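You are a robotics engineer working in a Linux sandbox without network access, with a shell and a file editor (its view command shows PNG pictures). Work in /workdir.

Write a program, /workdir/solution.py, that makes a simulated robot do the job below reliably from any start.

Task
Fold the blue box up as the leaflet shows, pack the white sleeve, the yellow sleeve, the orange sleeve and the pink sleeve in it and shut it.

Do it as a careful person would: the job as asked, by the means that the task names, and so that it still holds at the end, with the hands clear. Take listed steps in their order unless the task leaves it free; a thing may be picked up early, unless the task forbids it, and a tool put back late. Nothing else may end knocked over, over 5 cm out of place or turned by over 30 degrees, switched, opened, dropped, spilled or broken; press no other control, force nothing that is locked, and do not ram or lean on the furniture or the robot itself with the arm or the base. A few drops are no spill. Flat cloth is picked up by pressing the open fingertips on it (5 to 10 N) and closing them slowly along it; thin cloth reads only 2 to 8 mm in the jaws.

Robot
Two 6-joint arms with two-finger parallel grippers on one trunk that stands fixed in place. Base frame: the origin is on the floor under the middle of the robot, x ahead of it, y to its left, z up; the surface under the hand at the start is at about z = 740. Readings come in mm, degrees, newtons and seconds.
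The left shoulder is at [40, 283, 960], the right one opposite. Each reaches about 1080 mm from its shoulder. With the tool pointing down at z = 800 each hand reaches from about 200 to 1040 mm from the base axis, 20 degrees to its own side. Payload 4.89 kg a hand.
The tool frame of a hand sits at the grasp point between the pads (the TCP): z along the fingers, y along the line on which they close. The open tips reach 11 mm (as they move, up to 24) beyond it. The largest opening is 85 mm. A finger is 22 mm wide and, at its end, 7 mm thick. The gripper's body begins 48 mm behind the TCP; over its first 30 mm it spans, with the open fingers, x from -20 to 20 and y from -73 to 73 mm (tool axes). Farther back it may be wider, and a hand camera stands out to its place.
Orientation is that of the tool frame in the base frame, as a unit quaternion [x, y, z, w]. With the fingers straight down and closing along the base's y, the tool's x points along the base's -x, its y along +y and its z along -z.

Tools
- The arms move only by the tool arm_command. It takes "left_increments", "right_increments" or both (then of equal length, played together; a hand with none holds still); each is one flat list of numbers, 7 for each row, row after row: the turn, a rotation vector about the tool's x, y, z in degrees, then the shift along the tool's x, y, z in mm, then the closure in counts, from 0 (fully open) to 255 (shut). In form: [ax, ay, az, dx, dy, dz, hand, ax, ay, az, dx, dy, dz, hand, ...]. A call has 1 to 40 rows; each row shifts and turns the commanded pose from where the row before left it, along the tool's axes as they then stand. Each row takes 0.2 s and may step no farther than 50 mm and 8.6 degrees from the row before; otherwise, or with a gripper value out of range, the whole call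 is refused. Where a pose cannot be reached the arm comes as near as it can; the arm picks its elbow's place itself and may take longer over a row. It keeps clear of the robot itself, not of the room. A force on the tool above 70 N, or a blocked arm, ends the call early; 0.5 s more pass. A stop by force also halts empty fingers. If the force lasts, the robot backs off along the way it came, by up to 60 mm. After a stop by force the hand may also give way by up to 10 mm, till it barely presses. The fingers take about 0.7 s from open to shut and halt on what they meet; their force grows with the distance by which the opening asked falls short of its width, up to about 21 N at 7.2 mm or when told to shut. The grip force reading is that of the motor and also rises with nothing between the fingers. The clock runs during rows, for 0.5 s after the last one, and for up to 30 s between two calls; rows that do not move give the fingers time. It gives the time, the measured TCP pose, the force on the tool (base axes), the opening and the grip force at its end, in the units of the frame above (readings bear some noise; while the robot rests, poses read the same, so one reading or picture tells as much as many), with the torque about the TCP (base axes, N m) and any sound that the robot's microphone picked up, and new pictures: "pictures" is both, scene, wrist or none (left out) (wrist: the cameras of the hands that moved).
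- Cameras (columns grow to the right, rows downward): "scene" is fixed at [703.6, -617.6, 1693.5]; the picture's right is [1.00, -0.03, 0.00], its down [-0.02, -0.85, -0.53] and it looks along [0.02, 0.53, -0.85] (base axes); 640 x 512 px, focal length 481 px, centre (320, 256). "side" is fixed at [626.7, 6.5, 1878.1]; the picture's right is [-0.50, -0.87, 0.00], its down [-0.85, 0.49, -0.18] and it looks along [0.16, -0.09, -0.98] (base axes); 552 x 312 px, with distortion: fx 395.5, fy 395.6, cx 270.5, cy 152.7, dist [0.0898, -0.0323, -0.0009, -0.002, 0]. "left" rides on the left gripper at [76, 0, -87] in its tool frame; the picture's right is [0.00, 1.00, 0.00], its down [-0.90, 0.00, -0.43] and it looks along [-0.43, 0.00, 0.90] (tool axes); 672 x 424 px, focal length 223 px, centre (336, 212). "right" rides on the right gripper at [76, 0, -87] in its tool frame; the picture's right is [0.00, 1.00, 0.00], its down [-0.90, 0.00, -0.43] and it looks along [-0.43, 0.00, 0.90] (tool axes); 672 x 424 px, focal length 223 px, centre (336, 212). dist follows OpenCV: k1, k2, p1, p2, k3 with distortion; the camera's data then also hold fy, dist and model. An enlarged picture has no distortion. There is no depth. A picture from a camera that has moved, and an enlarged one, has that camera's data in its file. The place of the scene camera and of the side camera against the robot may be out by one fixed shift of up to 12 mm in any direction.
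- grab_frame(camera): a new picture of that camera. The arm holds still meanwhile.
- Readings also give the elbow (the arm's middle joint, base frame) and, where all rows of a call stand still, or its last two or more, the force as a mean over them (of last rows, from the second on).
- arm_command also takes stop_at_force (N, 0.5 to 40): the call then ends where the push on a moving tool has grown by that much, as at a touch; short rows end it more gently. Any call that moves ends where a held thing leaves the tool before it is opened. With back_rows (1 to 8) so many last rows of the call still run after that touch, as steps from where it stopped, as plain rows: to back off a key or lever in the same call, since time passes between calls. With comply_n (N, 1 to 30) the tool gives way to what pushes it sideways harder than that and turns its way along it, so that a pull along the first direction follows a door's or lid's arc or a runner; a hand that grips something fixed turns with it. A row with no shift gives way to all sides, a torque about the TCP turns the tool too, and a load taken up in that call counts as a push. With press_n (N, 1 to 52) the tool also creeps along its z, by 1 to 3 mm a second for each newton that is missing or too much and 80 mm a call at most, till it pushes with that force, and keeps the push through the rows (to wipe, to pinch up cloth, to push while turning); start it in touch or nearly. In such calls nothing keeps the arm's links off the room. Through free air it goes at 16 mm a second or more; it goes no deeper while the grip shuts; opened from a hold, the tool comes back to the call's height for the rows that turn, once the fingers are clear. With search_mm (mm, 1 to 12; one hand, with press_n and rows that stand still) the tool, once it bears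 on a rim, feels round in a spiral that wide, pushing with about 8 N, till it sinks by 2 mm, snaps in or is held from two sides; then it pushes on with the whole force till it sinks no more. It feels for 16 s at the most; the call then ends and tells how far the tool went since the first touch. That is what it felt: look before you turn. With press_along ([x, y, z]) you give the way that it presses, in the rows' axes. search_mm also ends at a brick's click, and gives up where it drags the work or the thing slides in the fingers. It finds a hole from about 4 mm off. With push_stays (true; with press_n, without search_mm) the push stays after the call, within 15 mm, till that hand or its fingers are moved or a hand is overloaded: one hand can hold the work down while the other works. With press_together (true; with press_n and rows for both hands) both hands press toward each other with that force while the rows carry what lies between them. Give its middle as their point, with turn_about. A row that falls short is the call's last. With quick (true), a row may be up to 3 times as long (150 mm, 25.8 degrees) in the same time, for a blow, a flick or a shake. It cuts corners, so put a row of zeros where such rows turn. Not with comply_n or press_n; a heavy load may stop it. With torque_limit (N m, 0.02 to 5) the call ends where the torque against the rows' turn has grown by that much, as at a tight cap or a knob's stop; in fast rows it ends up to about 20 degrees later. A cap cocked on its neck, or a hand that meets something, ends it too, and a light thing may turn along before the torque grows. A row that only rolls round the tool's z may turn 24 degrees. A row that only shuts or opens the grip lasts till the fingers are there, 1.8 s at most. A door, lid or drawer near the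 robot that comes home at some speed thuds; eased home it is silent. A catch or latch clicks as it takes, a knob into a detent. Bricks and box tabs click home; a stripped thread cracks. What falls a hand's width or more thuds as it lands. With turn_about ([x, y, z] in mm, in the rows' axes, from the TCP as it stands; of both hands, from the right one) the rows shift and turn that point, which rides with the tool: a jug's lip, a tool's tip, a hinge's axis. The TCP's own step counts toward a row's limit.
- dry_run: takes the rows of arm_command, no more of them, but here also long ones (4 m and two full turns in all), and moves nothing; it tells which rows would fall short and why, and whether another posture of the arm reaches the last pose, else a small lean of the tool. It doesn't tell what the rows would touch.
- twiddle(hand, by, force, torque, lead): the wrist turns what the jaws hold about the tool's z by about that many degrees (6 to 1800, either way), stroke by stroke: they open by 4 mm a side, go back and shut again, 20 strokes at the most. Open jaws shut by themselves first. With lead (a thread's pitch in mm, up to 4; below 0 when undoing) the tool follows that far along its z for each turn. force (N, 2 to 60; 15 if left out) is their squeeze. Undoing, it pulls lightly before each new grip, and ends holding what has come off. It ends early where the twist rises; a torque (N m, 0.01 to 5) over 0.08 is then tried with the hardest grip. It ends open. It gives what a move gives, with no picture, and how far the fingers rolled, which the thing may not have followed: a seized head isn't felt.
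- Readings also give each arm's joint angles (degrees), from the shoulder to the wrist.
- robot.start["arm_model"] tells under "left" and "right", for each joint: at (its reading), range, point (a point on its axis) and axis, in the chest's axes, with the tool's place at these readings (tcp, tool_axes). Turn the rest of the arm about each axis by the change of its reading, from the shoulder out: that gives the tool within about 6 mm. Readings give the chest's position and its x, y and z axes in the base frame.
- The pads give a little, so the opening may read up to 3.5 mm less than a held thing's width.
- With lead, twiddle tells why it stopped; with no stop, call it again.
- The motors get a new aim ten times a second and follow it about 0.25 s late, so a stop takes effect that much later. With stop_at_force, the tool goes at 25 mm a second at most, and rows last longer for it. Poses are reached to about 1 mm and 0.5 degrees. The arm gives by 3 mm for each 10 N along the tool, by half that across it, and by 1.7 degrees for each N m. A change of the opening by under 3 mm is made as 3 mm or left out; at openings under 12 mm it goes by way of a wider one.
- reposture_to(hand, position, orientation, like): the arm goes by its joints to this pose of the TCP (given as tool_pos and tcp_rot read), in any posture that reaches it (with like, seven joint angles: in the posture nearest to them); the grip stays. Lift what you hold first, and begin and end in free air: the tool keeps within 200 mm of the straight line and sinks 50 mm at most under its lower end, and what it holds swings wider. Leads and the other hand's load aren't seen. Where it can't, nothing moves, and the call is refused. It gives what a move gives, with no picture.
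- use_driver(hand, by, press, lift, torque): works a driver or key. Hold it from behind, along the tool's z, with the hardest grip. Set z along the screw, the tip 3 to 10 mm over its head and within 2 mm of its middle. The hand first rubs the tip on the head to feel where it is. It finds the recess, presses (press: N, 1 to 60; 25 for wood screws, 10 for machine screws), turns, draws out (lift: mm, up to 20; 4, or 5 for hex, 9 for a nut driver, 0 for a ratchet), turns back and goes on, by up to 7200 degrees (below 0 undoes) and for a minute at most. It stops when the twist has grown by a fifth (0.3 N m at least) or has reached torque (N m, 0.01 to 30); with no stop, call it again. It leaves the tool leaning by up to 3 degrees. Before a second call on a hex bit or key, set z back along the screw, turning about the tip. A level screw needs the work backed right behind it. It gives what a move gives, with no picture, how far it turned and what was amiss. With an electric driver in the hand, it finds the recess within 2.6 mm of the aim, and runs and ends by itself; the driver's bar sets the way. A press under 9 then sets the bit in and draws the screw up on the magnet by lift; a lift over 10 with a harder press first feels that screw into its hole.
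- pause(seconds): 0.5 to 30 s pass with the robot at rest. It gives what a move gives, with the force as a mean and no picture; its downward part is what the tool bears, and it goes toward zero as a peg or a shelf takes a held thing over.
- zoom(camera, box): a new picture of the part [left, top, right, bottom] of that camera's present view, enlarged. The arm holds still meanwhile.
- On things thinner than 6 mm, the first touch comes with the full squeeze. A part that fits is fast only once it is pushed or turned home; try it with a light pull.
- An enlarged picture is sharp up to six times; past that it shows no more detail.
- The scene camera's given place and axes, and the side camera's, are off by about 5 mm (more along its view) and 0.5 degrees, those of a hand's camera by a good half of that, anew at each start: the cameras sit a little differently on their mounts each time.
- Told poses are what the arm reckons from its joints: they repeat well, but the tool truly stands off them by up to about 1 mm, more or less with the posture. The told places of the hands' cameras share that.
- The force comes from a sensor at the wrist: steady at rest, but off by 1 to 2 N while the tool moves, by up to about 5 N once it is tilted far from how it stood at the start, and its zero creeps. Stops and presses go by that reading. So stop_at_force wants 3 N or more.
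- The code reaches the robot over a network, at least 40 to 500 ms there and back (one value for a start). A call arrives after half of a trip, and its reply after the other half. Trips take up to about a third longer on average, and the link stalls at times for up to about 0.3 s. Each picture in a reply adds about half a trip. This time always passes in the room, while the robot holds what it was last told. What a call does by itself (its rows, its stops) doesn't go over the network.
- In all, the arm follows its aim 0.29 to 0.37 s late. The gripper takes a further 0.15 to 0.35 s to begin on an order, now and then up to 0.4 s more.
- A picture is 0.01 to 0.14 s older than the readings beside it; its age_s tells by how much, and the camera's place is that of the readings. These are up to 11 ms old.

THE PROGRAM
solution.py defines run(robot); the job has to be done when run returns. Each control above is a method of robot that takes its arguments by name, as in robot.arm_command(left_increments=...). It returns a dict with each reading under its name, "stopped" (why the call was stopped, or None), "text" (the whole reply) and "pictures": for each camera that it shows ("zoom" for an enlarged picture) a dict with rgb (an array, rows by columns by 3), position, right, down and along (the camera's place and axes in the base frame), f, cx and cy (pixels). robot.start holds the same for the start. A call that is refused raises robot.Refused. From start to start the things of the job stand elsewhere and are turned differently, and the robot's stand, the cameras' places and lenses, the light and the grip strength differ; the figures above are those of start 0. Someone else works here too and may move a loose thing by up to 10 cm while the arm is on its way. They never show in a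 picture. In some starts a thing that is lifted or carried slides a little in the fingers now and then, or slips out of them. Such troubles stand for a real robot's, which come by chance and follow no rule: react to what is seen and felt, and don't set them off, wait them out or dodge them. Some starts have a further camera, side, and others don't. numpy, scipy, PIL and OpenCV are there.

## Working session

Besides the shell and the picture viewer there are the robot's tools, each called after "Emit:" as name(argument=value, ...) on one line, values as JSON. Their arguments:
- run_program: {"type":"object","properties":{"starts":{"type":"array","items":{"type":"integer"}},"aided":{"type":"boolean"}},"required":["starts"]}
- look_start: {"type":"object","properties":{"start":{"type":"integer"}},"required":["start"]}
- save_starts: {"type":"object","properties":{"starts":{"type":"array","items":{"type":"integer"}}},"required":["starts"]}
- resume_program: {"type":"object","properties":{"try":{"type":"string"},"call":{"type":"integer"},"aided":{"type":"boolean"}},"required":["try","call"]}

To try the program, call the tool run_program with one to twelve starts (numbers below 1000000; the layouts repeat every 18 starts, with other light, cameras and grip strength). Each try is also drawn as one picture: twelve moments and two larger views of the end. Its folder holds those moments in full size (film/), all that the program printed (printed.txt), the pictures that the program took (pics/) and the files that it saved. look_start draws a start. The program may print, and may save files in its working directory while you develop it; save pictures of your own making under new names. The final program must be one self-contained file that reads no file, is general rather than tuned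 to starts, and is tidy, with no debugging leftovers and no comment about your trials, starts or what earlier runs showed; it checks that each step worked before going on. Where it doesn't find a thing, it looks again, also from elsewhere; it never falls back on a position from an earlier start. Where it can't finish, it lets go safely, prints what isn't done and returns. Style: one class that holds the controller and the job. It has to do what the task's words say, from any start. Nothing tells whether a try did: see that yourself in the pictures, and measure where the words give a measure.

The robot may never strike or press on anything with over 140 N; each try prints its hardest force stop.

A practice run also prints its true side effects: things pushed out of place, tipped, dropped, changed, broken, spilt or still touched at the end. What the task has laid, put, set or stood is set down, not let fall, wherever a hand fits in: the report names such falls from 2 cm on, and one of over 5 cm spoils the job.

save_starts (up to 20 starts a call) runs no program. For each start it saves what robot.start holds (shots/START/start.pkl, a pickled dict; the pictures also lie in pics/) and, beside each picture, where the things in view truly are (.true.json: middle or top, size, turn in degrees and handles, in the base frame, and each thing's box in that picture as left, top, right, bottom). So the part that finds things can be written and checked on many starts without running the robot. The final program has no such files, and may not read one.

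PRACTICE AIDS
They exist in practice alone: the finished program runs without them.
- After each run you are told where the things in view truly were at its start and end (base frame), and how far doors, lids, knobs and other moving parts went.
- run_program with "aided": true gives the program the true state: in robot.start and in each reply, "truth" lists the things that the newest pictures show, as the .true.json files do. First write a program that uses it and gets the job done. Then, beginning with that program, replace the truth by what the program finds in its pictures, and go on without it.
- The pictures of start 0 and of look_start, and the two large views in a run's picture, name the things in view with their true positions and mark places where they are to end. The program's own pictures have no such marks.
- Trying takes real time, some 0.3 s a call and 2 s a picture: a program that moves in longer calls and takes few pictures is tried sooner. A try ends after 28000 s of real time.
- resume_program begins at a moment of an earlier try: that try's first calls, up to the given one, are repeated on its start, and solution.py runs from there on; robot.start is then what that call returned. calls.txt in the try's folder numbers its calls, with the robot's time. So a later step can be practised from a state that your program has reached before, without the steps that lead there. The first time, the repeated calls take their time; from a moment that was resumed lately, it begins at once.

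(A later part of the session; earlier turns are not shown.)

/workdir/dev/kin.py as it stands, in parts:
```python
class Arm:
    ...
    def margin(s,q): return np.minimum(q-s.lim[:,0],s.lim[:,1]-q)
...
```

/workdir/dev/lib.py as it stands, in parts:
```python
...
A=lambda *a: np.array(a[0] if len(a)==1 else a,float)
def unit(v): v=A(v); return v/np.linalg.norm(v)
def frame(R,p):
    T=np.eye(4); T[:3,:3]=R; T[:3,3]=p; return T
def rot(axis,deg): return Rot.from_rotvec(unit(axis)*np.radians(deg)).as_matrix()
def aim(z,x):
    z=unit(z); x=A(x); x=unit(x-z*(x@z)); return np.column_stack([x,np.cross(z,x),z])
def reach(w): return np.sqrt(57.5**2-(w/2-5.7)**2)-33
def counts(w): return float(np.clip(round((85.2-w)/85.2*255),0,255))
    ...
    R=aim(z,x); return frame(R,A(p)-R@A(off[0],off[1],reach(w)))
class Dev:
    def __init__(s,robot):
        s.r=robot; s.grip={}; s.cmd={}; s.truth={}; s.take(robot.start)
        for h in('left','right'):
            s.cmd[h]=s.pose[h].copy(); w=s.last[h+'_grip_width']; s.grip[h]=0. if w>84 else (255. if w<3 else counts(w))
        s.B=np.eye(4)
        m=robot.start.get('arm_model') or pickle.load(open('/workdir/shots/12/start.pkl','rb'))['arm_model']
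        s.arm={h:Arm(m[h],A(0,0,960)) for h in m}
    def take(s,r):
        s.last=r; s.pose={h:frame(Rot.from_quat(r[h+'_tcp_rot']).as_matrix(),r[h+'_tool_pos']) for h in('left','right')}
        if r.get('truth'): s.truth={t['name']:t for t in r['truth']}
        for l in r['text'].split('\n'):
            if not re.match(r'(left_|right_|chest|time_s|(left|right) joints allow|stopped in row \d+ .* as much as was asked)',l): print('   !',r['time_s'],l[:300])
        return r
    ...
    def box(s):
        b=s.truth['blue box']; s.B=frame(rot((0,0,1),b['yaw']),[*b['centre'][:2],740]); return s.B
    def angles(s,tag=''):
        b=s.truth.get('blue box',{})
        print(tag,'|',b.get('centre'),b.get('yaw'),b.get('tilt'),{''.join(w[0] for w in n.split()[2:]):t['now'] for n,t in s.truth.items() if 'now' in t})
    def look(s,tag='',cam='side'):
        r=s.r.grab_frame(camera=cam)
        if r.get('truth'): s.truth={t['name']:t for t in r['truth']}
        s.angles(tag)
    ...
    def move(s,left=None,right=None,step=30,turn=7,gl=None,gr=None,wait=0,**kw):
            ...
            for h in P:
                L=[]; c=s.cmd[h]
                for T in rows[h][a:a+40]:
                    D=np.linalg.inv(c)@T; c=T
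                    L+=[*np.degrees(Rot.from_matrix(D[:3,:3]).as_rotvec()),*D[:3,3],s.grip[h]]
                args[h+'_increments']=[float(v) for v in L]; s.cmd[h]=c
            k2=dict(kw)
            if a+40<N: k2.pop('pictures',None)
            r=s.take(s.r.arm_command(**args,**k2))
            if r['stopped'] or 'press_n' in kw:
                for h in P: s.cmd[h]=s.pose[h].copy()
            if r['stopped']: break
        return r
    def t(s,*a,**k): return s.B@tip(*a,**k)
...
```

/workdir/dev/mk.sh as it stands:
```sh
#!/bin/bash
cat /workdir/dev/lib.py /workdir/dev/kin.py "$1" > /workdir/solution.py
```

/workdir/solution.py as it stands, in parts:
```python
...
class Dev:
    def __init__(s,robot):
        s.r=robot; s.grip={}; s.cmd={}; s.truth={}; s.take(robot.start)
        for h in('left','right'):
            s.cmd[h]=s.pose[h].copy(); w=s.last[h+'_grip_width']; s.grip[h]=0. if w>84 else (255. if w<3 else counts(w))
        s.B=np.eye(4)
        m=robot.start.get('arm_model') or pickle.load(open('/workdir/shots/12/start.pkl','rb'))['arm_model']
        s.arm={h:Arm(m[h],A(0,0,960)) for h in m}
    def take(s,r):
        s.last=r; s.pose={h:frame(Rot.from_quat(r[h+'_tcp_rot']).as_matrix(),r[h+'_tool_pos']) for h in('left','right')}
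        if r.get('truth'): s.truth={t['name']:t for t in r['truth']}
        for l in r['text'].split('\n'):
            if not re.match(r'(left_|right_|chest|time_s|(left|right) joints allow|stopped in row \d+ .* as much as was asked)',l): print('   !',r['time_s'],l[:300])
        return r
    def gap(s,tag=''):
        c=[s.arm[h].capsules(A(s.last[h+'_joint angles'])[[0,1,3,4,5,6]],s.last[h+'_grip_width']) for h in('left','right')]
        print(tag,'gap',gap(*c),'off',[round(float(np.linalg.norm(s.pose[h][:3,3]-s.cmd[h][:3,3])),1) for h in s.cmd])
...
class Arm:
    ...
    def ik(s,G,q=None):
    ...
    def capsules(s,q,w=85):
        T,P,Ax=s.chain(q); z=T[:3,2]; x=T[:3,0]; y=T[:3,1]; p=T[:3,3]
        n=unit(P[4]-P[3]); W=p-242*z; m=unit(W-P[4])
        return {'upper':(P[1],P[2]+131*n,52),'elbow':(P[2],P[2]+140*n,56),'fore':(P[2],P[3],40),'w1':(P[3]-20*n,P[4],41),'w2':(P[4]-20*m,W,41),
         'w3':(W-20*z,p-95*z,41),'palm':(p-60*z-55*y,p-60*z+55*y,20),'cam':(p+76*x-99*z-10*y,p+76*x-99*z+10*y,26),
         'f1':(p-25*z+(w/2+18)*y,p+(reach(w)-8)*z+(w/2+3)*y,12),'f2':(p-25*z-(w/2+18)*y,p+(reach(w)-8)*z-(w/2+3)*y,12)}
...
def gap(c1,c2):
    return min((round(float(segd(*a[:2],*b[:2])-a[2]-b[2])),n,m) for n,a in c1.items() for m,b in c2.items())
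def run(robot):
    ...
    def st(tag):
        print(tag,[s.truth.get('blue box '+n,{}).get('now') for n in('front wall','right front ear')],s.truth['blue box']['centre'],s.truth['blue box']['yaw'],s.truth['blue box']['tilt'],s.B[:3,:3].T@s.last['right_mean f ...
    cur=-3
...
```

```bash
cd /workdir
cat > dev/edge.py <<'E'
exec(open('dev/lib.py').read())
import cv2
from PIL import Image
def proj(c,P):
    P=P-np.array(c['position']); z=P@c['along']; x=(P@c['right'])/z; y=(P@c['down'])/z
    return c['cx']+c['f']*x,c['cy']+c['f']*y
ims=[];E={}
for s in range(18):
    st=pickle.load(open(f'shots/{s}/start.pkl','rb')); out=[]
    for h in('left','right'):
        c=st['pictures'][h]; y0=c['position'][1]
        y,x=np.meshgrid(np.arange(y0+150,y0-150,-1.),np.arange(360,600,1.))
        X,Y=proj(c,np.stack([x,y,740+0*x],-1))
        o=cv2.remap(c['rgb'],X.astype('f'),Y.astype('f'),cv2.INTER_LINEAR).astype(float)
        k=(o[...,0]-o[...,2])/(o.sum(-1)+30); p=np.median(k,1); g=p[4:]-p[:-4]
        out.append(362+np.argmax(g)); 
        o=o.astype(np.uint8); o[out[-1]-360,:20]=(0,255,0); ims.append(cv2.resize(o[::-1],(200,160)))
    print(s,out,end='; '); E[s]=float(np.mean(out))
json.dump(E,open('dev/edges.json','w'))
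Image.fromarray(np.vstack([np.hstack(ims[i*6:i*6+6]) for i in range(6)])).save('dev/t.png')
E
python3 dev/edge.py
```

```text
0 [np.int64(526), np.int64(524)]; 1 [np.int64(526), np.int64(528)]; 2 [np.int64(480), np.int64(479)]; 3 [np.int64(477), np.int64(476)]; 4 [np.int64(525), np.int64(475)]; 5 [np.int64(427), np.int64(482)]; 6 [np.int64(534), np.int64(522)]; 7 [np.int64(521), np.int64(530)]; 8 [np.int64(477), np.int64(482)]; 9 [np.int64(478), np.int64(476)]; 10 [np.int64(480), np.int64(427)]; 11 [np.int64(477), np.int64(432)]; 12 [np.int64(480), np.int64(476)]; 13 [np.int64(531), np.int64(524)]; 14 [np.int64(451), np.int64(438)]; 15 [np.int64(528), np.int64(527)]; 16 [np.int64(568), np.int64(590)]; 17 [np.int64(528), np.int64(529)]; 
```

View /workdir/dev/t.png

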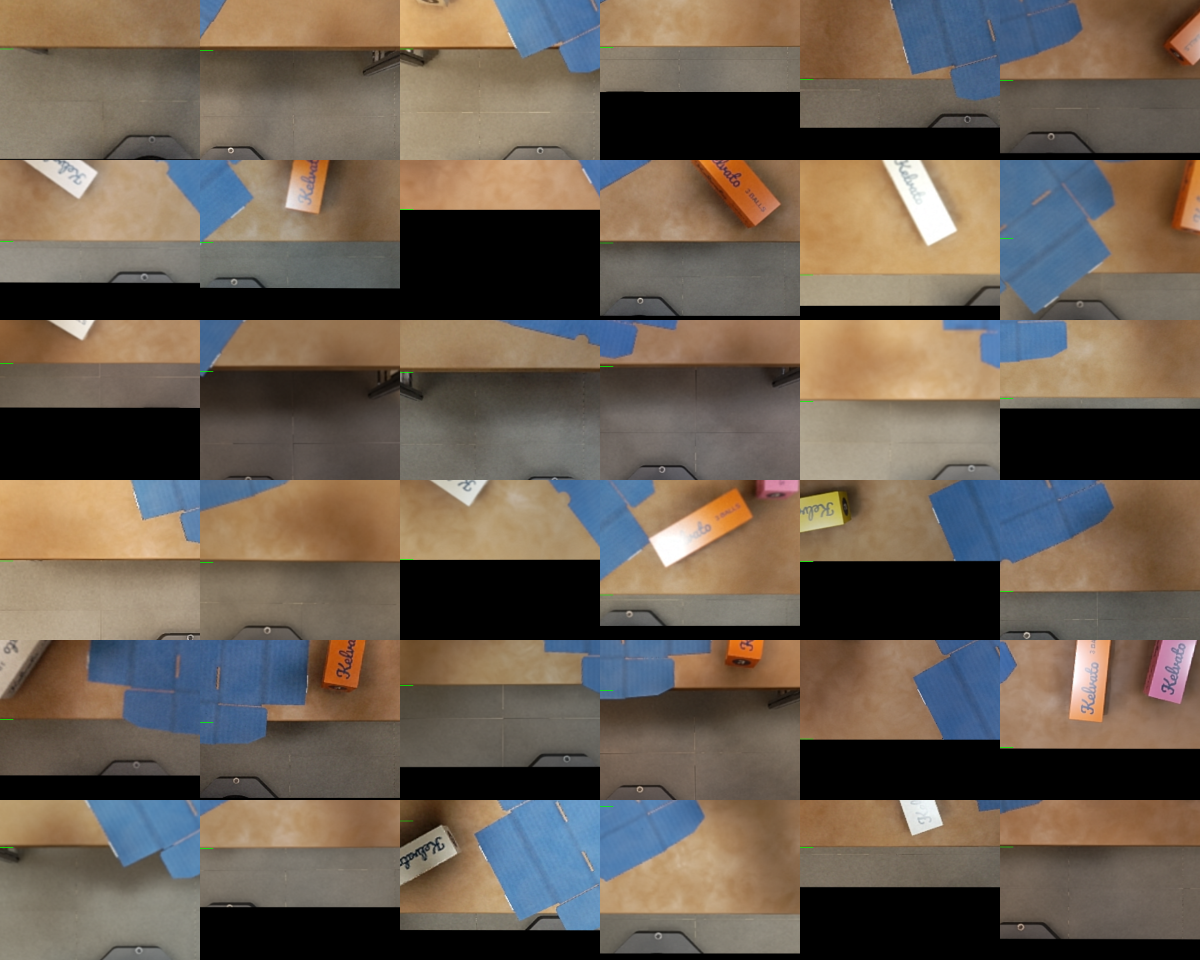

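```bash
cd /workdir; python3 - <<'E'
s=open('/workdir/dev/lib.py').read()
s=s.replace("if r['stopped'] or 'press_n' in kw:","if r['stopped'] or 'press_n' in kw or 'out of reach' in r['text']:")
s=s.replace("r=s.take(s.r.arm_command(**args,**k2))","r=s.take(s.r.arm_command(**args,**k2)); s.n+=1")
s=s.replace("s.r=robot;","s.r=robot; s.n=0; s.ang={};")
s=s.replace("""        b=s.truth['blue box']; s.B=frame(rot((0,0,1),b['yaw']),[*b['centre'][:2],740]); return s.B
""","""        b=s.truth['blue box']; X=[(0,0)]; Y=[b['centre'][:2]]
        for n,t in s.truth.items():
            if 'now' in t: s.ang[SHORT[n[9:]]]=t['now']
        F=fold(s.ang)
        for n,t in s.truth.items():
            if 'now' in t and SHORT[n[9:]] in PIV:
                k=SHORT[n[9:]]; X.append(PIV[k]); Y.append(t['pivot'][:2])
        X=A(X); Y=A(Y); a=np.radians(b['yaw'])
        if len(X)>2:
            x=X-X.mean(0); y=Y-Y.mean(0); a2=np.arctan2((x[:,0]*y[:,1]-x[:,1]*y[:,0]).sum(),(x*y).sum())
            a+=np.clip((a2-a+np.pi)%(2*np.pi)-np.pi,-.0087,.0087)
        R=rot((0,0,1),np.degrees(a)); s.B=frame(R,[*(Y-X@R[:2,:2].T).mean(0),740]); return s.B
""")
s=s.replace("{''.join(w[0] for w in n.split()[2:]):t['now'] for n,t in s.truth.items() if 'now' in t})","' '.join(f'{SHORT[n[9:]]}={t[\"now\"]:.0f}' for n,t in sorted(s.truth.items()) if 'now' in t and abs(t['now'])>1),'| t',s.last['time_s'],'n',s.n)")
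s=s.replace("r=s.r.grab_frame(camera=cam)\n","r=s.r.grab_frame(camera=cam); s.n+=1\n")
s=s.replace("class Dev:","""UP=A(0,0,1)
PANELS={'front':('base',(0,-78.3),(0,-1)),'back':('base',(0,78.3),(0,1)),'lid':('back',(0,140.5),(0,1)),'flap':('lid',(0,294.9),(0,1))}
SHORT={'front wall':'front','back wall':'back','lid':'lid','tuck flap':'flap'}
PIV={'front':(0,-78.3),'back':(0,78.3),'outerL':(-113.2,0),'outerR':(113.2,0)}
for k,g,n in(('L',-1,'left'),('R',1,'right')):
    PANELS.update({'fear'+k:('front',(111*g,-110),(g,0)),'bear'+k:('back',(111*g,110),(g,0)),'outer'+k:('base',(113.2*g,0),(g,0)),'top'+k:('outer'+k,(175.2*g,0),(g,0)),'inner'+k:('top'+k,(180.1*g,0),(g,0)),'wing'+k:('lid',(105*g,217),(g,0))})
    SHORT.update({n+' front ear':'fear'+k,n+' back ear':'bear'+k,n+' outer wall':'outer'+k,n+' wall top':'top'+k,n+' inner wall':'inner'+k,n+' lid wing':'wing'+k})
def fold(ang):
    F={'base':frame(np.eye(3),(0,0,.75))}
    for n,(par,h,e) in PANELS.items():
        R=rot(np.cross(A(*e,0),UP),ang.get(n,0)); h=A(*h,0); F[n]=F[par]@frame(R,h-R@h)
    return F
def poke(panel,spot,ang,R,depth=0,gap=0):
    T=fold(ang)[panel]; p=T[:3,:3]@A(*spot,0)+T[:3,3]; n=-T[:3,2]; b=-R[:,2]
    if depth:
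        g=b-n*max(0,b@n); p=p-depth*unit(g)
    p=p+n*(.75+gap+11*abs(R[:,0]@n)+7*abs(R[:,1]@n))
    return frame(R,p+b*reach(0))
class Dev:""")
open('/workdir/dev/lib.py','w').write(s)
E
cat > dev/steps.py <<'E'
def lean(du,dv,cam): return aim((-du,-dv,-1),cam)
def at(p,R,w=0): return frame(R,A(p)-R[:,2]*reach(w))
def span(a,b,d=7): return np.linspace(a,b,int(np.ceil(abs(b-a)/d))+1)
SG={'left':-1,'right':1}; OT={'left':'right','right':'left'}; K={'left':'L','right':'R'}
class Job(Dev):
    def go(s,h,P,w=None,**k):
        P=P if isinstance(P,list) else [P]
        return s.move(**{h:[s.B@p for p in P],'g'+h[0]:None if w is None else counts(w)},**k)
    def here(s,h): return np.linalg.inv(s.B)@s.cmd[h]
    def off(s,T,d): T=T.copy(); T[:3,3]+=A(d); return T
    def fly(s,h,T,w=None,z=150,**k):
        c=s.here(h); a=s.off(c,(0,0,max(0,z-c[2,3]))); b=s.off(T,(0,0,max(0,z-T[2,3])))
        return s.go(h,[a,b,T],w,step=40,**k)
    def away(s,h,z=200):
        g=SG[h]; s.fly(h,at((330*g,-60,z),lean(.3*g,0,(0,-1,0))),z=z)
    def hold(s,h,p,R,w,z=150,push=7):
        T=at((*p,1.5+11*abs(R[2,0])+7*abs(R[2,1])),R,w)
        s.fly(h,s.off(T,(0,0,6)),w,z=z); s.go(h,s.off(T,(0,0,-push)),step=4)
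    def note(s,tag,h=None):
        s.box(); s.angles(tag+(' F'+str(s.B[:3,:3].T@s.last[h+'_contact_force']) if h else ''))
    def drag(s,h,x,y,p=(0,30),push=4):
        s.box(); R=lean(0,0,(0,-1,0)); s.hold(h,p,R,85,push=push); T=s.here(h)
        s.B=frame(rot(UP,-90),(x,y,740)); s.go(h,T,step=12,turn=4); s.note('dragged',h)
        s.go(h,s.off(s.here(h),(0,0,20)),step=10)
    def crease_back(s):
        s.box(); s.hold('left',(-60,115),lean(-.6,0,(-1,0,0)),35)
        R=lean(.0,-.47,(0,-1,0))
        def P(a):
            c,n=np.cos(np.radians(a)),np.sin(np.radians(a)); H=A(0,78.3,.75)
            Q=frame(rot((-1,0,0),a),H)@frame(np.eye(3),-H)
            return Q@poke('front',(70,-140.5),{'front':0},Q[:3,:3].T@R,20)
        s.fly('right',s.off(P(0),(0,-25,-6)),0)
        s.go('right',[s.off(P(0),(0,0,-6))]+[P(a) for a in span(0,50,3)]); s.note('base up','right')
        s.go('right',[P(a) for a in span(50,5,4)]); s.note('base down','right')
        s.go('right',s.off(s.here('right'),(0,-50,-10)))
        s.go('left',s.off(s.here('left'),(0,0,40)),step=4); s.note('released')
    def first_walls(s):
        s.hold('left',(-50,15),lean(-.6,0,(-1,0,0)),50); s.note('base held')
        R=lean(0,-.47,(0,-1,0)); P=lambda a:poke('front',(50,-140.5),{'front':a},R,20)
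        s.go('right',[s.off(P(0),(0,-25,-6)),s.off(P(0),(0,0,-6))]+[P(a) for a in span(0,90)]); s.note('front 90','right')
        s.go('right',[P(a) for a in span(90,30,15)]); s.note('front')
        R=lean(1.1,.6,(1,0,0)); P=lambda a:poke('lid',(159,235),{'back':a},R,18)
        a0=s.ang.get('back',0); print('back',a0)
        s.fly('right',s.off(P(10),(45,0,0)),z=120)
        s.go('right',[P(a) for a in span(10,100,5)]); s.note('back 100','right')
        s.go('right',[P(a) for a in span(100,35,10)]); s.note('back')
        s.go('right',s.off(s.here('right'),(60,0,0)))
    def second_walls(s):
        s.hold('left',(-212,20),lean(-.5,0,(-1,0,0)),85,z=60); s.note('side held')
        R=lean(.9,1.3,(1,0,0)); R=aim(R[:,2],(0,0,1)); P=lambda a:poke('back',(40,150),{'back':a},R)
        s.go('right',[s.off(P(35),(170,0,0)),P(35)])
        s.go('right',[P(a) for a in span(35,146,6)]); s.note('back 146','right')
        s.r.pause(seconds=3); s.n+=1
        s.go('right',[P(a) for a in span(146,62,10)]); s.note('back')
        s.go('right',s.off(s.here('right'),(200,0,0)))
        R=lean(0,-.6,(0,-1,0)); P=lambda a:poke('front',(30,-140.5),{'front':a},R,15)
        s.fly('right',P(30),z=130)
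        s.go('right',[P(a) for a in span(30,146,7)]); s.note('front 146','right')
        s.r.pause(seconds=3); s.n+=1
        s.go('right',[P(a) for a in span(146,62,10)]); s.note('front')
E
cat > dev/x.py <<'E'
def run(robot):
    s=Job(robot); s.box()
    s.drag('left',480+48,90); s.note('off')
    s.crease_back(); s.first_walls(); s.second_walls()
E
cat > dev/mk.sh <<'E'
#!/bin/bash
cd /workdir; cat dev/lib.py dev/kin.py dev/steps.py dev/x.py > solution.py
E
dev/mk.sh
```

```text
(no output)
```

Emit:
run_program(starts=[9], aided=true)

```text
start 9: the program ran to its end; ended at 87 s after 30 calls; force stops 0; side effects: dozen box left inner is still touched; picture: runs/010_start9/film.png
truly, at the start (base frame, mm): blue box middle [679.0, 78.0, 741.0], turned -73.0 degrees; white sleeve middle [864.0, 447.0, 762.0], turned -123.0 degrees; blue box inside top [683.0, 79.0, 742.0], turned -73.0 degrees; yellow sleeve middle [688.0, 434.0, 762.0], turned -12.0 degrees; orange sleeve middle [734.0, -260.0, 762.0], turned -132.0 degrees; pink sleeve middle [576.0, -350.0, 762.0], turned -8.0 degrees; blue box right front ear middle [618.0, -93.0, 741.0], turned to -0.0 degrees (shut 90.0, open 0.0); blue box front wall middle [574.0, 47.0, 741.0], turned to 0.0 degrees (shut 90.0, open 0.0); blue box left inner wall middle [619.0, 280.0, 741.0], turned to 0.0 degrees (shut 90.0, open 0.0); blue box right wall top middle [730.0, -92.0, 741.0], turned to 0.0 degrees (shut 90.0, open 0.0); blue box right outer wall middle [720.0, -60.0, 741.0], turned to 0.0 degrees (shut 90.0, open 0.0); blue box right inner wall middle [739.0, -124.0, 741.0], turned to 0.0 degrees (shut 90.0, open 0.0); blue box left wall top middle [628.0, 249.0, 741.0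], turned to 0.0 degrees (shut 90.0, open 0.0); blue box left front ear middle [533.0, 188.0, 741.0], turned to -0.0 degrees (shut 90.0, open 0.0); blue box left outer wall middle [638.0, 217.0, 741.0], turned to 0.0 degrees (shut 90.0, open 0.0); blue box left back ear middle [740.0, 250.0, 741.0], turned to 0.0 degrees (shut 90.0, open 0.0)
truly, at the end (base frame, mm): blue box middle [594.0, 81.0, 741.0], turned -76.0 degrees; white sleeve middle [864.0, 447.0, 762.0], turned -123.0 degrees; blue box inside top [598.0, 82.0, 742.0], turned -76.0 degrees; yellow sleeve middle [688.0, 434.0, 762.0], turned -12.0 degrees; orange sleeve middle [734.0, -260.0, 762.0], turned -132.0 degrees; pink sleeve middle [576.0, -350.0, 762.0], turned -8.0 degrees; blue box left inner wall middle [543.0, 285.0, 741.0], turned to 0.2 degrees (shut 90.0, open 0.0); blue box left wall top middle [551.0, 253.0, 741.0], turned to -0.2 degrees (shut 90.0, open 0.0); blue box front wall middle [491.0, 55.0, 755.0], turned to 26.6 degrees (shut 90.0, open 0.0); blue box left outer wall middle [559.0, 221.0, 741.0], turned to -0.0 degrees (shut 90.0, open 0.0); blue box left back ear middle [663.0, 249.0, 744.0], turned to 0.2 degrees (shut 90.0, open 0.0); blue box right front ear middle [528.0, -87.0, 754.0], turned to 0.2 degrees (shut 90.0, open 0.0); blue box left front ear middle [457.0, 197.0, 754.0], turned to 0.2 degrees (shut 90.0, open 0.0); blue box right outer wall middle [629.0, -59.0, 741.0], turned to 0.0 degrees (shut 90.0, open 0.0); blue box right wall top middle [637.0, -92.0, 741.0], turned to -0.0 degrees (shut 90.0, open 0.0); blue box left lid wing middle [778.0, 259.0, 755.0], turned to 0.2 degrees (shut 90.0, open 0.0)
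truly, parts that move: blue box right front ear turns from 90 (shut) to 0 (open) degrees: -0 at the start, -0 to 0.3 on the way, 0.2 at the end; blue box front wall turns from 90 (shut) to 0 (open) degrees: 0 at the start, 0 to 88.1 on the way, 26.6 at the end; blue box left inner wall turns from 90 (shut) to 0 (open) degrees: 0 at the start, 0 to 0.2 on the way, 0.2 at the end; blue box right wall top turns from 90 (shut) to 0 (open) degrees: 0 at the start, 0 to 0 on the way, -0 at the end; blue box right outer wall turns from 90 (shut) to 0 (open) degrees: 0 at the start, 0 to 0.4 on the way, 0 at the end; blue box right inner wall turns from 90 (shut) to 0 (open) degrees: 0 at the start, 0 to 0 on the way, -0 at the end; blue box left wall top turns from 90 (shut) to 0 (open) degrees: 0 at the start, -0.2 to 0 on the way, -0.2 at the end; blue box left front ear turns from 90 (shut) to 0 (open) degrees: -0 at the start, -0 to 0.2 on the way, 0.2 at the end
dragged F[0.1 2.7 6.8] | [574.0, 76.0, 741.0] -80.0 0  | t 8.6 n 3
off | [573.0, 76.0, 741.0] -80.0 0  | t 9.8 n 4
base up F[-0.4 -0.9  0.3] | [601.0, 80.0, 799.0] -79.0 48 back=48 front=4 | t 26.4 n 8
base down F[ 4.1 -9.  13. ] | [585.0, 78.0, 741.0] -78.0 0 front=40 | t 29.9 n 9
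   ! 32.3 stopped in row 4 (left hand): the held thing left the tool; the commanded pose is now the measured one
released | [585.0, 77.0, 743.0] -78.0 1 back=4 front=24 | t 32.3 n 11
base held | [585.0, 77.0, 741.0] -78.0 0 back=4 front=24 | t 36.5 n 13
front 90 F[ 0.2 -2.6  0.4] | [585.0, 77.0, 741.0] -78.0 0 back=4 front=88 | t 40.5 n 14
front | [585.0, 77.0, 741.0] -78.0 0 back=4 front=43 | t 42.2 n 15
back 3.6
   ! 46.6 right hand out of reach, approached as far as the arm can: row 16 (row 16: joint 3 at its end (1 is at the shoulder); short by 25.0 mm and 6.0 degrees)
   ! 47.6 right hand out of reach, approached as far as the arm can: row 1 (row 1: joint 3 at its end (1 is at the shoulder); short by 17.0 mm and 1.0 degrees)
back 100 F[ 0.7 -0.2 -2.3] | [585.0, 77.0, 741.0] -78.0 0 back=4 front=43 | t 47.6 n 17
   ! 50.9 right hand out of reach, approached as far as the arm can: row 12 (row 12: joint 3 at its end (1 is at the shoulder); short by 6.0 mm and 0.0 degrees)
back | [585.0, 77.0, 741.0] -78.0 0 back=4 front=43 | t 50.9 n 18
side held | [585.0, 78.0, 741.0] -78.0 0  | t 56.9 n 21
   ! 58.5 right hand out of reach, approached as far as the arm can: row 4 (row 4: joint 3 at its end (1 is at the shoulder); short by 3.0 mm and 7.0 degrees)
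   ! 60.1 right hand out of reach, approached as far as the arm can: row 3 (row 3: joint 3 at its end (1 is at the shoulder); short by 12.0 mm and 7.0 degrees)
back 146 F[ 0.6 -0.  -2.2] | [585.0, 78.0, 741.0] -78.0 0  | t 60.1 n 23
   ! 68.0 right hand out of reach, approached as far as the arm can: row 18 (row 18: joint 3 at its end (1 is at the shoulder); short by 14.0 mm and 0.0 degrees)
back | [585.0, 78.0, 741.0] -78.0 0 back=6 | t 68.0 n 25
front 146 F[ 0.3 -0.8  0.9] | [594.0, 81.0, 741.0] -76.0 0 back=6 front=27 | t 79.2 n 28
front | [594.0, 81.0, 741.0] -76.0 0 front=27 | t 86.6 n 30
```

```bash
cd /workdir; cat > dev/x.py <<'E'
def run(robot):
    s=Job(robot); s.box(); R=lean(0,0,(0,-1,0)); sg=1
    for push,step,turn in ((1,12,0),(1,4,0),(2.5,4,0),(10,12,0),(4,30,0),(4,3,0),(1,12,15),(4,12,-15)):
        s.box(); B0=s.B.copy(); s.hold('left',(0,30),R,85,push=push,z=10); T=s.here('left'); F0=s.last['left_contact_force']
        s.go('left',T@frame(rot(UP,-turn),(0 if turn else 50*sg,0,0)),step=step,turn=3); sg=-sg
        F=s.last['left_contact_force']; s.box(); D=np.linalg.inv(B0)@s.B
        print(push,step,turn,'F',F0,F,'moved',D[:2,3],round(np.degrees(np.arctan2(D[1,0],D[0,0])),1),s.last['left_grip_width'])
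        s.go('left',s.off(s.here('left'),(0,0,12)),step=20)
E
dev/mk.sh
```

```text
(no output)
```

Emit:
run_program(starts=[9], aided=true)

```text
start 9: the program ran to its end; ended at 52 s after 32 calls; force stops 0; side effects: none; picture: runs/011_start9/film.png
truly, at the start (base frame, mm): blue box middle [679.0, 78.0, 741.0], turned -73.0 degrees; white sleeve middle [864.0, 447.0, 762.0], turned -123.0 degrees; blue box inside top [683.0, 79.0, 742.0], turned -73.0 degrees; yellow sleeve middle [688.0, 434.0, 762.0], turned -12.0 degrees; orange sleeve middle [734.0, -260.0, 762.0], turned -132.0 degrees; pink sleeve middle [576.0, -350.0, 762.0], turned -8.0 degrees; blue box right front ear middle [618.0, -93.0, 741.0], turned to -0.0 degrees (shut 90.0, open 0.0); blue box front wall middle [574.0, 47.0, 741.0], turned to 0.0 degrees (shut 90.0, open 0.0); blue box left inner wall middle [619.0, 280.0, 741.0], turned to 0.0 degrees (shut 90.0, open 0.0); blue box right wall top middle [730.0, -92.0, 741.0], turned to 0.0 degrees (shut 90.0, open 0.0); blue box right outer wall middle [720.0, -60.0, 741.0], turned to 0.0 degrees (shut 90.0, open 0.0); blue box right inner wall middle [739.0, -124.0, 741.0], turned to 0.0 degrees (shut 90.0, open 0.0); blue box left wall top middle [628.0, 249.0, 741.0], turned to 0.0 degrees (shut 90.0, open 0.0); blue box left front ear middle [533.0, 188.0, 741.0], turned to -0.0 degrees (shut 90.0, open 0.0); blue box left outer wall middle [638.0, 217.0, 741.0], turned to 0.0 degrees (shut 90.0, open 0.0); blue box left back ear middle [740.0, 250.0, 741.0], turned to 0.0 degrees (shut 90.0, open 0.0)
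truly, at the end (base frame, mm): blue box middle [697.0, 78.0, 741.0], turned -73.0 degrees; white sleeve middle [864.0, 447.0, 762.0], turned -123.0 degrees; blue box inside top [701.0, 79.0, 742.0], turned -73.0 degrees; yellow sleeve middle [688.0, 434.0, 762.0], turned -12.0 degrees; orange sleeve middle [734.0, -260.0, 762.0], turned -132.0 degrees; pink sleeve middle [576.0, -350.0, 762.0], turned -8.0 degrees; blue box back wall middle [802.0, 109.0, 741.0], turned to -0.0 degrees (shut 90.0, open 0.0); blue box front wall middle [593.0, 47.0, 741.0], turned to 0.2 degrees (shut 90.0, open 0.0); blue box right outer wall middle [738.0, -60.0, 741.0], turned to 0.0 degrees (shut 90.0, open 0.0); blue box left outer wall middle [656.0, 217.0, 741.0], turned to 0.0 degrees (shut 90.0, open 0.0); blue box right back ear middle [843.0, -31.0, 741.0], turned to 0.2 degrees (shut 90.0, open 0.0); blue box left back ear middle [759.0, 250.0, 741.0], turned to 0.2 degrees (shut 90.0, open 0.0); blue box right wall top middle [748.0, -92.0, 741.0], turned to -0.0 degrees (shut 90.0, open 0.0); blue box left wall top middle [647.0, 249.0, 741.0], turned to -0.0 degrees (shut 90.0, open 0.0); blue box lid middle [906.0, 140.0, 741.0], turned to 0.0 degrees (shut 90.0, open 0.0); blue box right front ear middle [636.0, -93.0, 741.0], turned to 0.1 degrees (shut 90.0, open 0.0)
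truly, parts that move: blue box right front ear turns from 90 (shut) to 0 (open) degrees: -0 at the start, -0 to 0.2 on the way, 0.1 at the end; blue box front wall turns from 90 (shut) to 0 (open) degrees: 0 at the start, 0 to 0.3 on the way, 0.2 at the end; blue box left inner wall turns from 90 (shut) to 0 (open) degrees: 0 at the start, 0 to 0 on the way, 0 at the end; blue box right wall top turns from 90 (shut) to 0 (open) degrees: 0 at the start, 0 to 0 on the way, -0 at the end; blue box right outer wall turns from 90 (shut) to 0 (open) degrees: 0 at the start, 0 to 0.1 on the way, 0 at the end; blue box right inner wall turns from 90 (shut) to 0 (open) degrees: 0 at the start, 0 to 0 on the way, 0 at the end; blue box left wall top turns from 90 (shut) to 0 (open) degrees: 0 at the start, 0 to 0 on the way, -0 at the end; blue box left front ear turns from 90 (shut) to 0 (open) degrees: -0 at the start, -0 to 0.3 on the way, 0.1 at the end
1 12 0 F [-0.7, 0.2, 1.3] [1.3, 0.4, 2.6] moved [  0.8 -18.1] -0.0 85.2
1 4 0 F [-0.7, 0.3, 1.7] [-1.6, -0.1, 3.4] moved [ 1.5 24.2] 0.5 85.2
2.5 4 0 F [-1.2, 1.3, 4.6] [2.3, 1.2, 5.1] moved [  0.6 -33.6] -0.1 85.2
10 12 0 F [-5.1, 2.4, 18.1] [-6.0, -3.0, 12.1] moved [ 1.2 41.6] -0.2 88.0
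4 30 0 F [-2.2, 0.9, 6.0] [2.4, 1.9, 6.0] moved [  0.9 -32.6] -0.0 85.6
4 3 0 F [-1.2, 1.2, 6.2] [-4.8, -0.4, 8.6] moved [ 0.5 36.6] -0.3 86.5
1 12 15 F [-0.9, 0.6, 1.0] [-0.5, 0.4, -0.4] moved [0. 0.] -0.0 85.2
4 12 -15 F [-1.2, 1.0, 5.0] [0.2, 0.9, 5.1] moved [0. 0.] -0.0 85.2
```

```bash
cd /workdir; cat > dev/mock.py <<'E'
import sys
src=open('/workdir/solution.py').read(); exec(src)
class Mock:
    def __init__(s,edge):
        st=pickle.load(open('/workdir/shots/12/start.pkl','rb')); s.st=st; s.edge=edge
        s.arm={h:Arm(st['arm_model'][h],A(0,0,960)) for h in('left','right')}
        s.q={h:s.arm[h].q0.copy() for h in s.arm}; s.T={h:s.arm[h].T0.copy() for h in s.arm}; s.w={h:85. for h in s.arm}; s.t=0; s.start=s.reply(); s.start['arm_model']=st['arm_model']; s.n=0
    def reply(s):
        r={'time_s':round(s.t,1),'stopped':None,'text':'time_s'}
        for h in s.arm:
            r[h+'_tool_pos']=s.T[h][:3,3].copy(); r[h+'_tcp_rot']=Rot.from_matrix(s.T[h][:3,:3]).as_quat(); r[h+'_grip_width']=s.w[h]
            r[h+'_contact_force']=r[h+'_mean force']=np.zeros(3); r[h+'_joint angles']=np.insert(s.q[h],2,0)
        return r
    def pause(s,seconds): s.t+=seconds; return s.reply()
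    def grab_frame(s,camera): return s.reply()
    def zoom(s,**k): return s.reply()
    def arm_command(s,left_increments=None,right_increments=None,**k):
        s.n+=1; inc={h:A(v).reshape(-1,7) for h,v in(('left',left_increments),('right',right_increments)) if v is not None}; W={}
        def warn(key,val):
            if key not in W or val<W[key]: W[key]=val
        for i in range(len(next(iter(inc.values())))):
            s.t+=.2
            for h in inc:
                r=inc[h][i]; s.T[h]=s.T[h]@frame(Rot.from_rotvec(np.radians(r[:3])).as_matrix(),r[3:6]); s.w[h]=85.2*(1-r[6]/255)
                s.q[h],e=s.arm[h].ik(s.T[h],s.q[h]); m=s.arm[h].margin(s.q[h])
                if e>1: warn(h+' noreach',-round(e))
                if m.min()<14: warn(f'{h} j{np.argmin(m)}',round(m.min()))
                if abs(np.sin(np.radians(s.q[h][4])))<.3: warn(h+' wrist sing',round(abs(s.q[h][4])))
            C={h:s.arm[h].capsules(s.q[h],s.w[h]) for h in s.arm}; g=gap(C['left'],C['right'])
            if g[0]<20: warn(f'gap {g[1:]}',g[0])
            for h in inc:
                for n,(a,b,r) in C[h].items():
                    for p in(a,b):
                        d=np.hypot(max(0,s.edge-p[0]),max(0,p[2]-740))-r
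                        if n[0]!='f' or n=='fore':
                            if d<15: warn(f'{h} {n} table',round(d))
                        if p[0]+r>s.edge+540 and p[2]-r<1050: warn(f'{h} {n} leaflet',round(s.edge+560-p[0]-r))
                        if n in('w1','w2','w3','cam') and p[0]-r<170: warn(f'{h} {n} trunk',round(p[0]-r))
        s.t+=.7
        if W:
            f=sys._getframe()
            while f and f.f_code.co_name in('arm_command','move','go','fly','hold','away','both'): f=f.f_back
            print('   ?',f.f_code.co_name,src.split('\n')[f.f_lineno-1].strip()[:70],W)
        return s.reply()
for e in (430,530):
    print('EDGE',e); m=Mock(e); s=Job(m); s.edge=e; s.box=lambda:s.B; s.angles=lambda t='':None
    s.B=frame(rot(UP,-90),(e+48,0,740)); mock(s); print('time',m.t)
E
python3 - <<'E'
s=open('/workdir/dev/steps.py').read()
a=s.index("    def drag("); 
s=s[:a]+'''    def both(s,f,w=None,**k):
        P={h:f(SG[h]) for h in SG}; P={h:[s.B@p for p in (v if isinstance(v,list) else [v])] for h,v in P.items()}
        g=None if w is None else counts(w)
        return s.move(**P,gl=g,gr=g,**k)
    def drag(s,x,y,push=10):
        s.box(); B0=s.B.copy(); B1=frame(rot(UP,-90),(x,y,740)); yaw0=np.degrees(np.arctan2(B0[1,0],B0[0,0]))
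        def P(g,f,z):
            B=frame(rot(UP,yaw0+f*(-90-yaw0)),B0[:3,3]+f*(B1[:3,3]-B0[:3,3]))
            return at((B@A(145*g,45,4.6+z,1))[:3],lean(0,-.3*g,(-1,0,0)))
        s.B=np.eye(4)
        if s.cmd['left'][2,3]>800 or s.cmd['right'][2,3]>800: s.both(lambda g:P(g,0,100),0,step=40)
        s.both(lambda g:P(g,0,6),0); s.both(lambda g:P(g,0,-push),step=4)
        s.both(lambda g:[P(g,f,-push) for f in np.linspace(0,1,7)[1:]],step=12); s.note('dragged','left')
        s.B=np.eye(4); s.both(lambda g:P(g,1,12),step=10)
    def crease_back(s):
        s.box(); s.hold('left',(-60,115),lean(-.6,0,(-1,0,0)),0)
        R=lean(.0,-.47,(0,-1,0))
        def P(a,back=0):
            H=A(0,78.3,.75)
            Q=frame(rot((-1,0,0),a),H)@frame(np.eye(3),-H)
            return s.off(Q@poke('front',(70,-140.5),{'front':0},Q[:3,:3].T@R,20),(0,-back,0))
        s.fly('right',s.off(P(0),(0,-25,-6)),0)
        s.go('right',[s.off(P(0),(0,0,-6))]+[P(a) for a in span(0,55,3)]); s.note('base up','right')
        s.go('right',[P(a,max(0,36-a)*1.3) for a in span(55,14,3)]); s.note('base down','right')
        s.go('right',s.off(s.here('right'),(0,-20,0)))
        s.go('left',s.off(s.here('left'),(0,0,15)),step=3); s.note('released')
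    def first_walls(s):
        s.hold('left',(-50,10),lean(-.6,0,(-1,0,0)),50,z=110); s.note('base held')
        R=lean(0,-.47,(0,-1,0)); P=lambda a:poke('front',(50,-140.5),{'front':a},R,20)
        s.go('right',[s.off(P(0),(0,-40,-6)),s.off(P(0),(0,0,-6))]+[P(a) for a in span(0,90)]); s.note('front 90','right')
        s.go('right',[P(a) for a in span(90,30,15)]); s.note('front')
        R=lean(1.2,.25,(1,0,0)); R=aim(R[:,2],(0,1,0)); R=lean(1.2,.25,(1,0,0)); P=lambda a:poke('lid',(157,215),{'back':a},R,20)
        s.fly('right',s.off(P(12),(45,0,0)),z=120)
        s.go('right',[P(a) for a in span(12,100,5)]); s.note('back 100','right')
        s.go('right',[P(a) for a in span(100,35,10)]); s.note('back')
    def second_walls(s):
        s.hold('left',(-212,20),lean(-.5,0,(-1,0,0)),85,z=60); s.note('side held')
        R=lean(1.2,.25,(1,0,0)); P=lambda a:poke('lid',(157,215),{'back':a},R,20+max(0,a-90)*.6)
        s.go('right',[P(a) for a in span(35,152,5)]); s.note('back 146','right')
        s.r.pause(seconds=3); s.n+=1
        s.go('right',[P(a) for a in span(152,62,8)]); s.note('back')
        s.go('right',s.off(s.here('right'),(100,0,0)))
        R=lean(0,-.6,(0,-1,0)); P=lambda a:poke('front',(30,-140.5),{'front':a},R,15)
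        s.go('right',s.off(s.here('right'),(0,-250,0)))
        s.fly('right',P(30),z=110)
        s.go('right',[P(a) for a in span(30,146,7)]); s.note('front 146','right')
        s.r.pause(seconds=3); s.n+=1
        s.go('right',[P(a) for a in span(146,62,10)]); s.note('front')
'''
open('/workdir/dev/steps.py','w').write(s)
E
cat > dev/x.py <<'E'
def run(robot):
    s=Job(robot); s.box()
    s.drag(480+48,90); s.drag(480+48,90); s.note('off')
    s.crease_back(); s.first_walls(); s.second_walls()
def mock(s):
    s.crease_back(); s.first_walls(); s.second_walls()
E
dev/mk.sh; time python3 dev/mock.py
```

```text
EDGE 430
   ? crease_back s.fly('right',s.off(P(0),(0,-25,-6)),0) {'right w1 trunk': 101, 'right w2 trunk': 88, 'right w3 trunk': 158}
   ? crease_back s.go('right',[s.off(P(0),(0,0,-6))]+[P(a) for a in span(0,55,3)]); s.n {'right w1 trunk': 123, 'right w2 trunk': 109}
   ? crease_back s.go('right',[P(a,max(0,36-a)*1.3) for a in span(55,14,3)]); s.note('b {'right w2 trunk': 89, 'right w1 trunk': 102, 'right w3 trunk': 159}
   ? crease_back s.go('right',s.off(s.here('right'),(0,-20,0))) {'right w1 trunk': 85, 'right w2 trunk': 72, 'right w3 trunk': 139, 'right cam trunk': 155}
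   ? first_walls s.go('right',[s.off(P(0),(0,-40,-6)),s.off(P(0),(0,0,-6))]+[P(a) for a {'right w1 trunk': 87, 'right w2 trunk': 74, 'right w3 trunk': 141, 'right cam trunk': 156}
   ? first_walls s.go('right',[P(a) for a in span(90,30,15)]); s.note('front') {'right w1 trunk': 129, 'right w2 trunk': 115}
   ? first_walls s.fly('right',s.off(P(12),(45,0,0)),z=120) {'right w1 trunk': 129, 'right w2 trunk': 115, 'right cam table': -1}
   ? first_walls s.go('right',[P(a) for a in span(12,100,5)]); s.note('back 100','right {'right cam table': -1}
   ? second_walls s.fly('right',P(30),z=110) {'right j2': 3, 'right w1 trunk': 110, 'right w2 trunk': 98, 'right w3 trunk': 160}
   ? second_walls s.go('right',[P(a) for a in span(30,146,7)]); s.note('front 146','righ {'right w1 trunk': 110, 'right w2 trunk': 99, 'right w3 trunk': 160}
   ? second_walls s.go('right',[P(a) for a in span(146,62,10)]); s.note('front') {'right w2 trunk': 115, 'right w1 trunk': 127}
time 75.30000000000038
EDGE 530
   ? crease_back s.go('right',s.off(s.here('right'),(0,-20,0))) {'right w2 trunk': 159}
   ? first_walls s.go('right',[s.off(P(0),(0,-40,-6)),s.off(P(0),(0,0,-6))]+[P(a) for a {'right w2 trunk': 161}
   ? first_walls s.fly('right',s.off(P(12),(45,0,0)),z=120) {'right cam table': -1}
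   ? first_walls s.go('right',[P(a) for a in span(12,100,5)]); s.note('back 100','right {'right cam table': -1}
time 75.10000000000038
real	0m2.404s
user	0m2.466s
sys	0m0.053s
```

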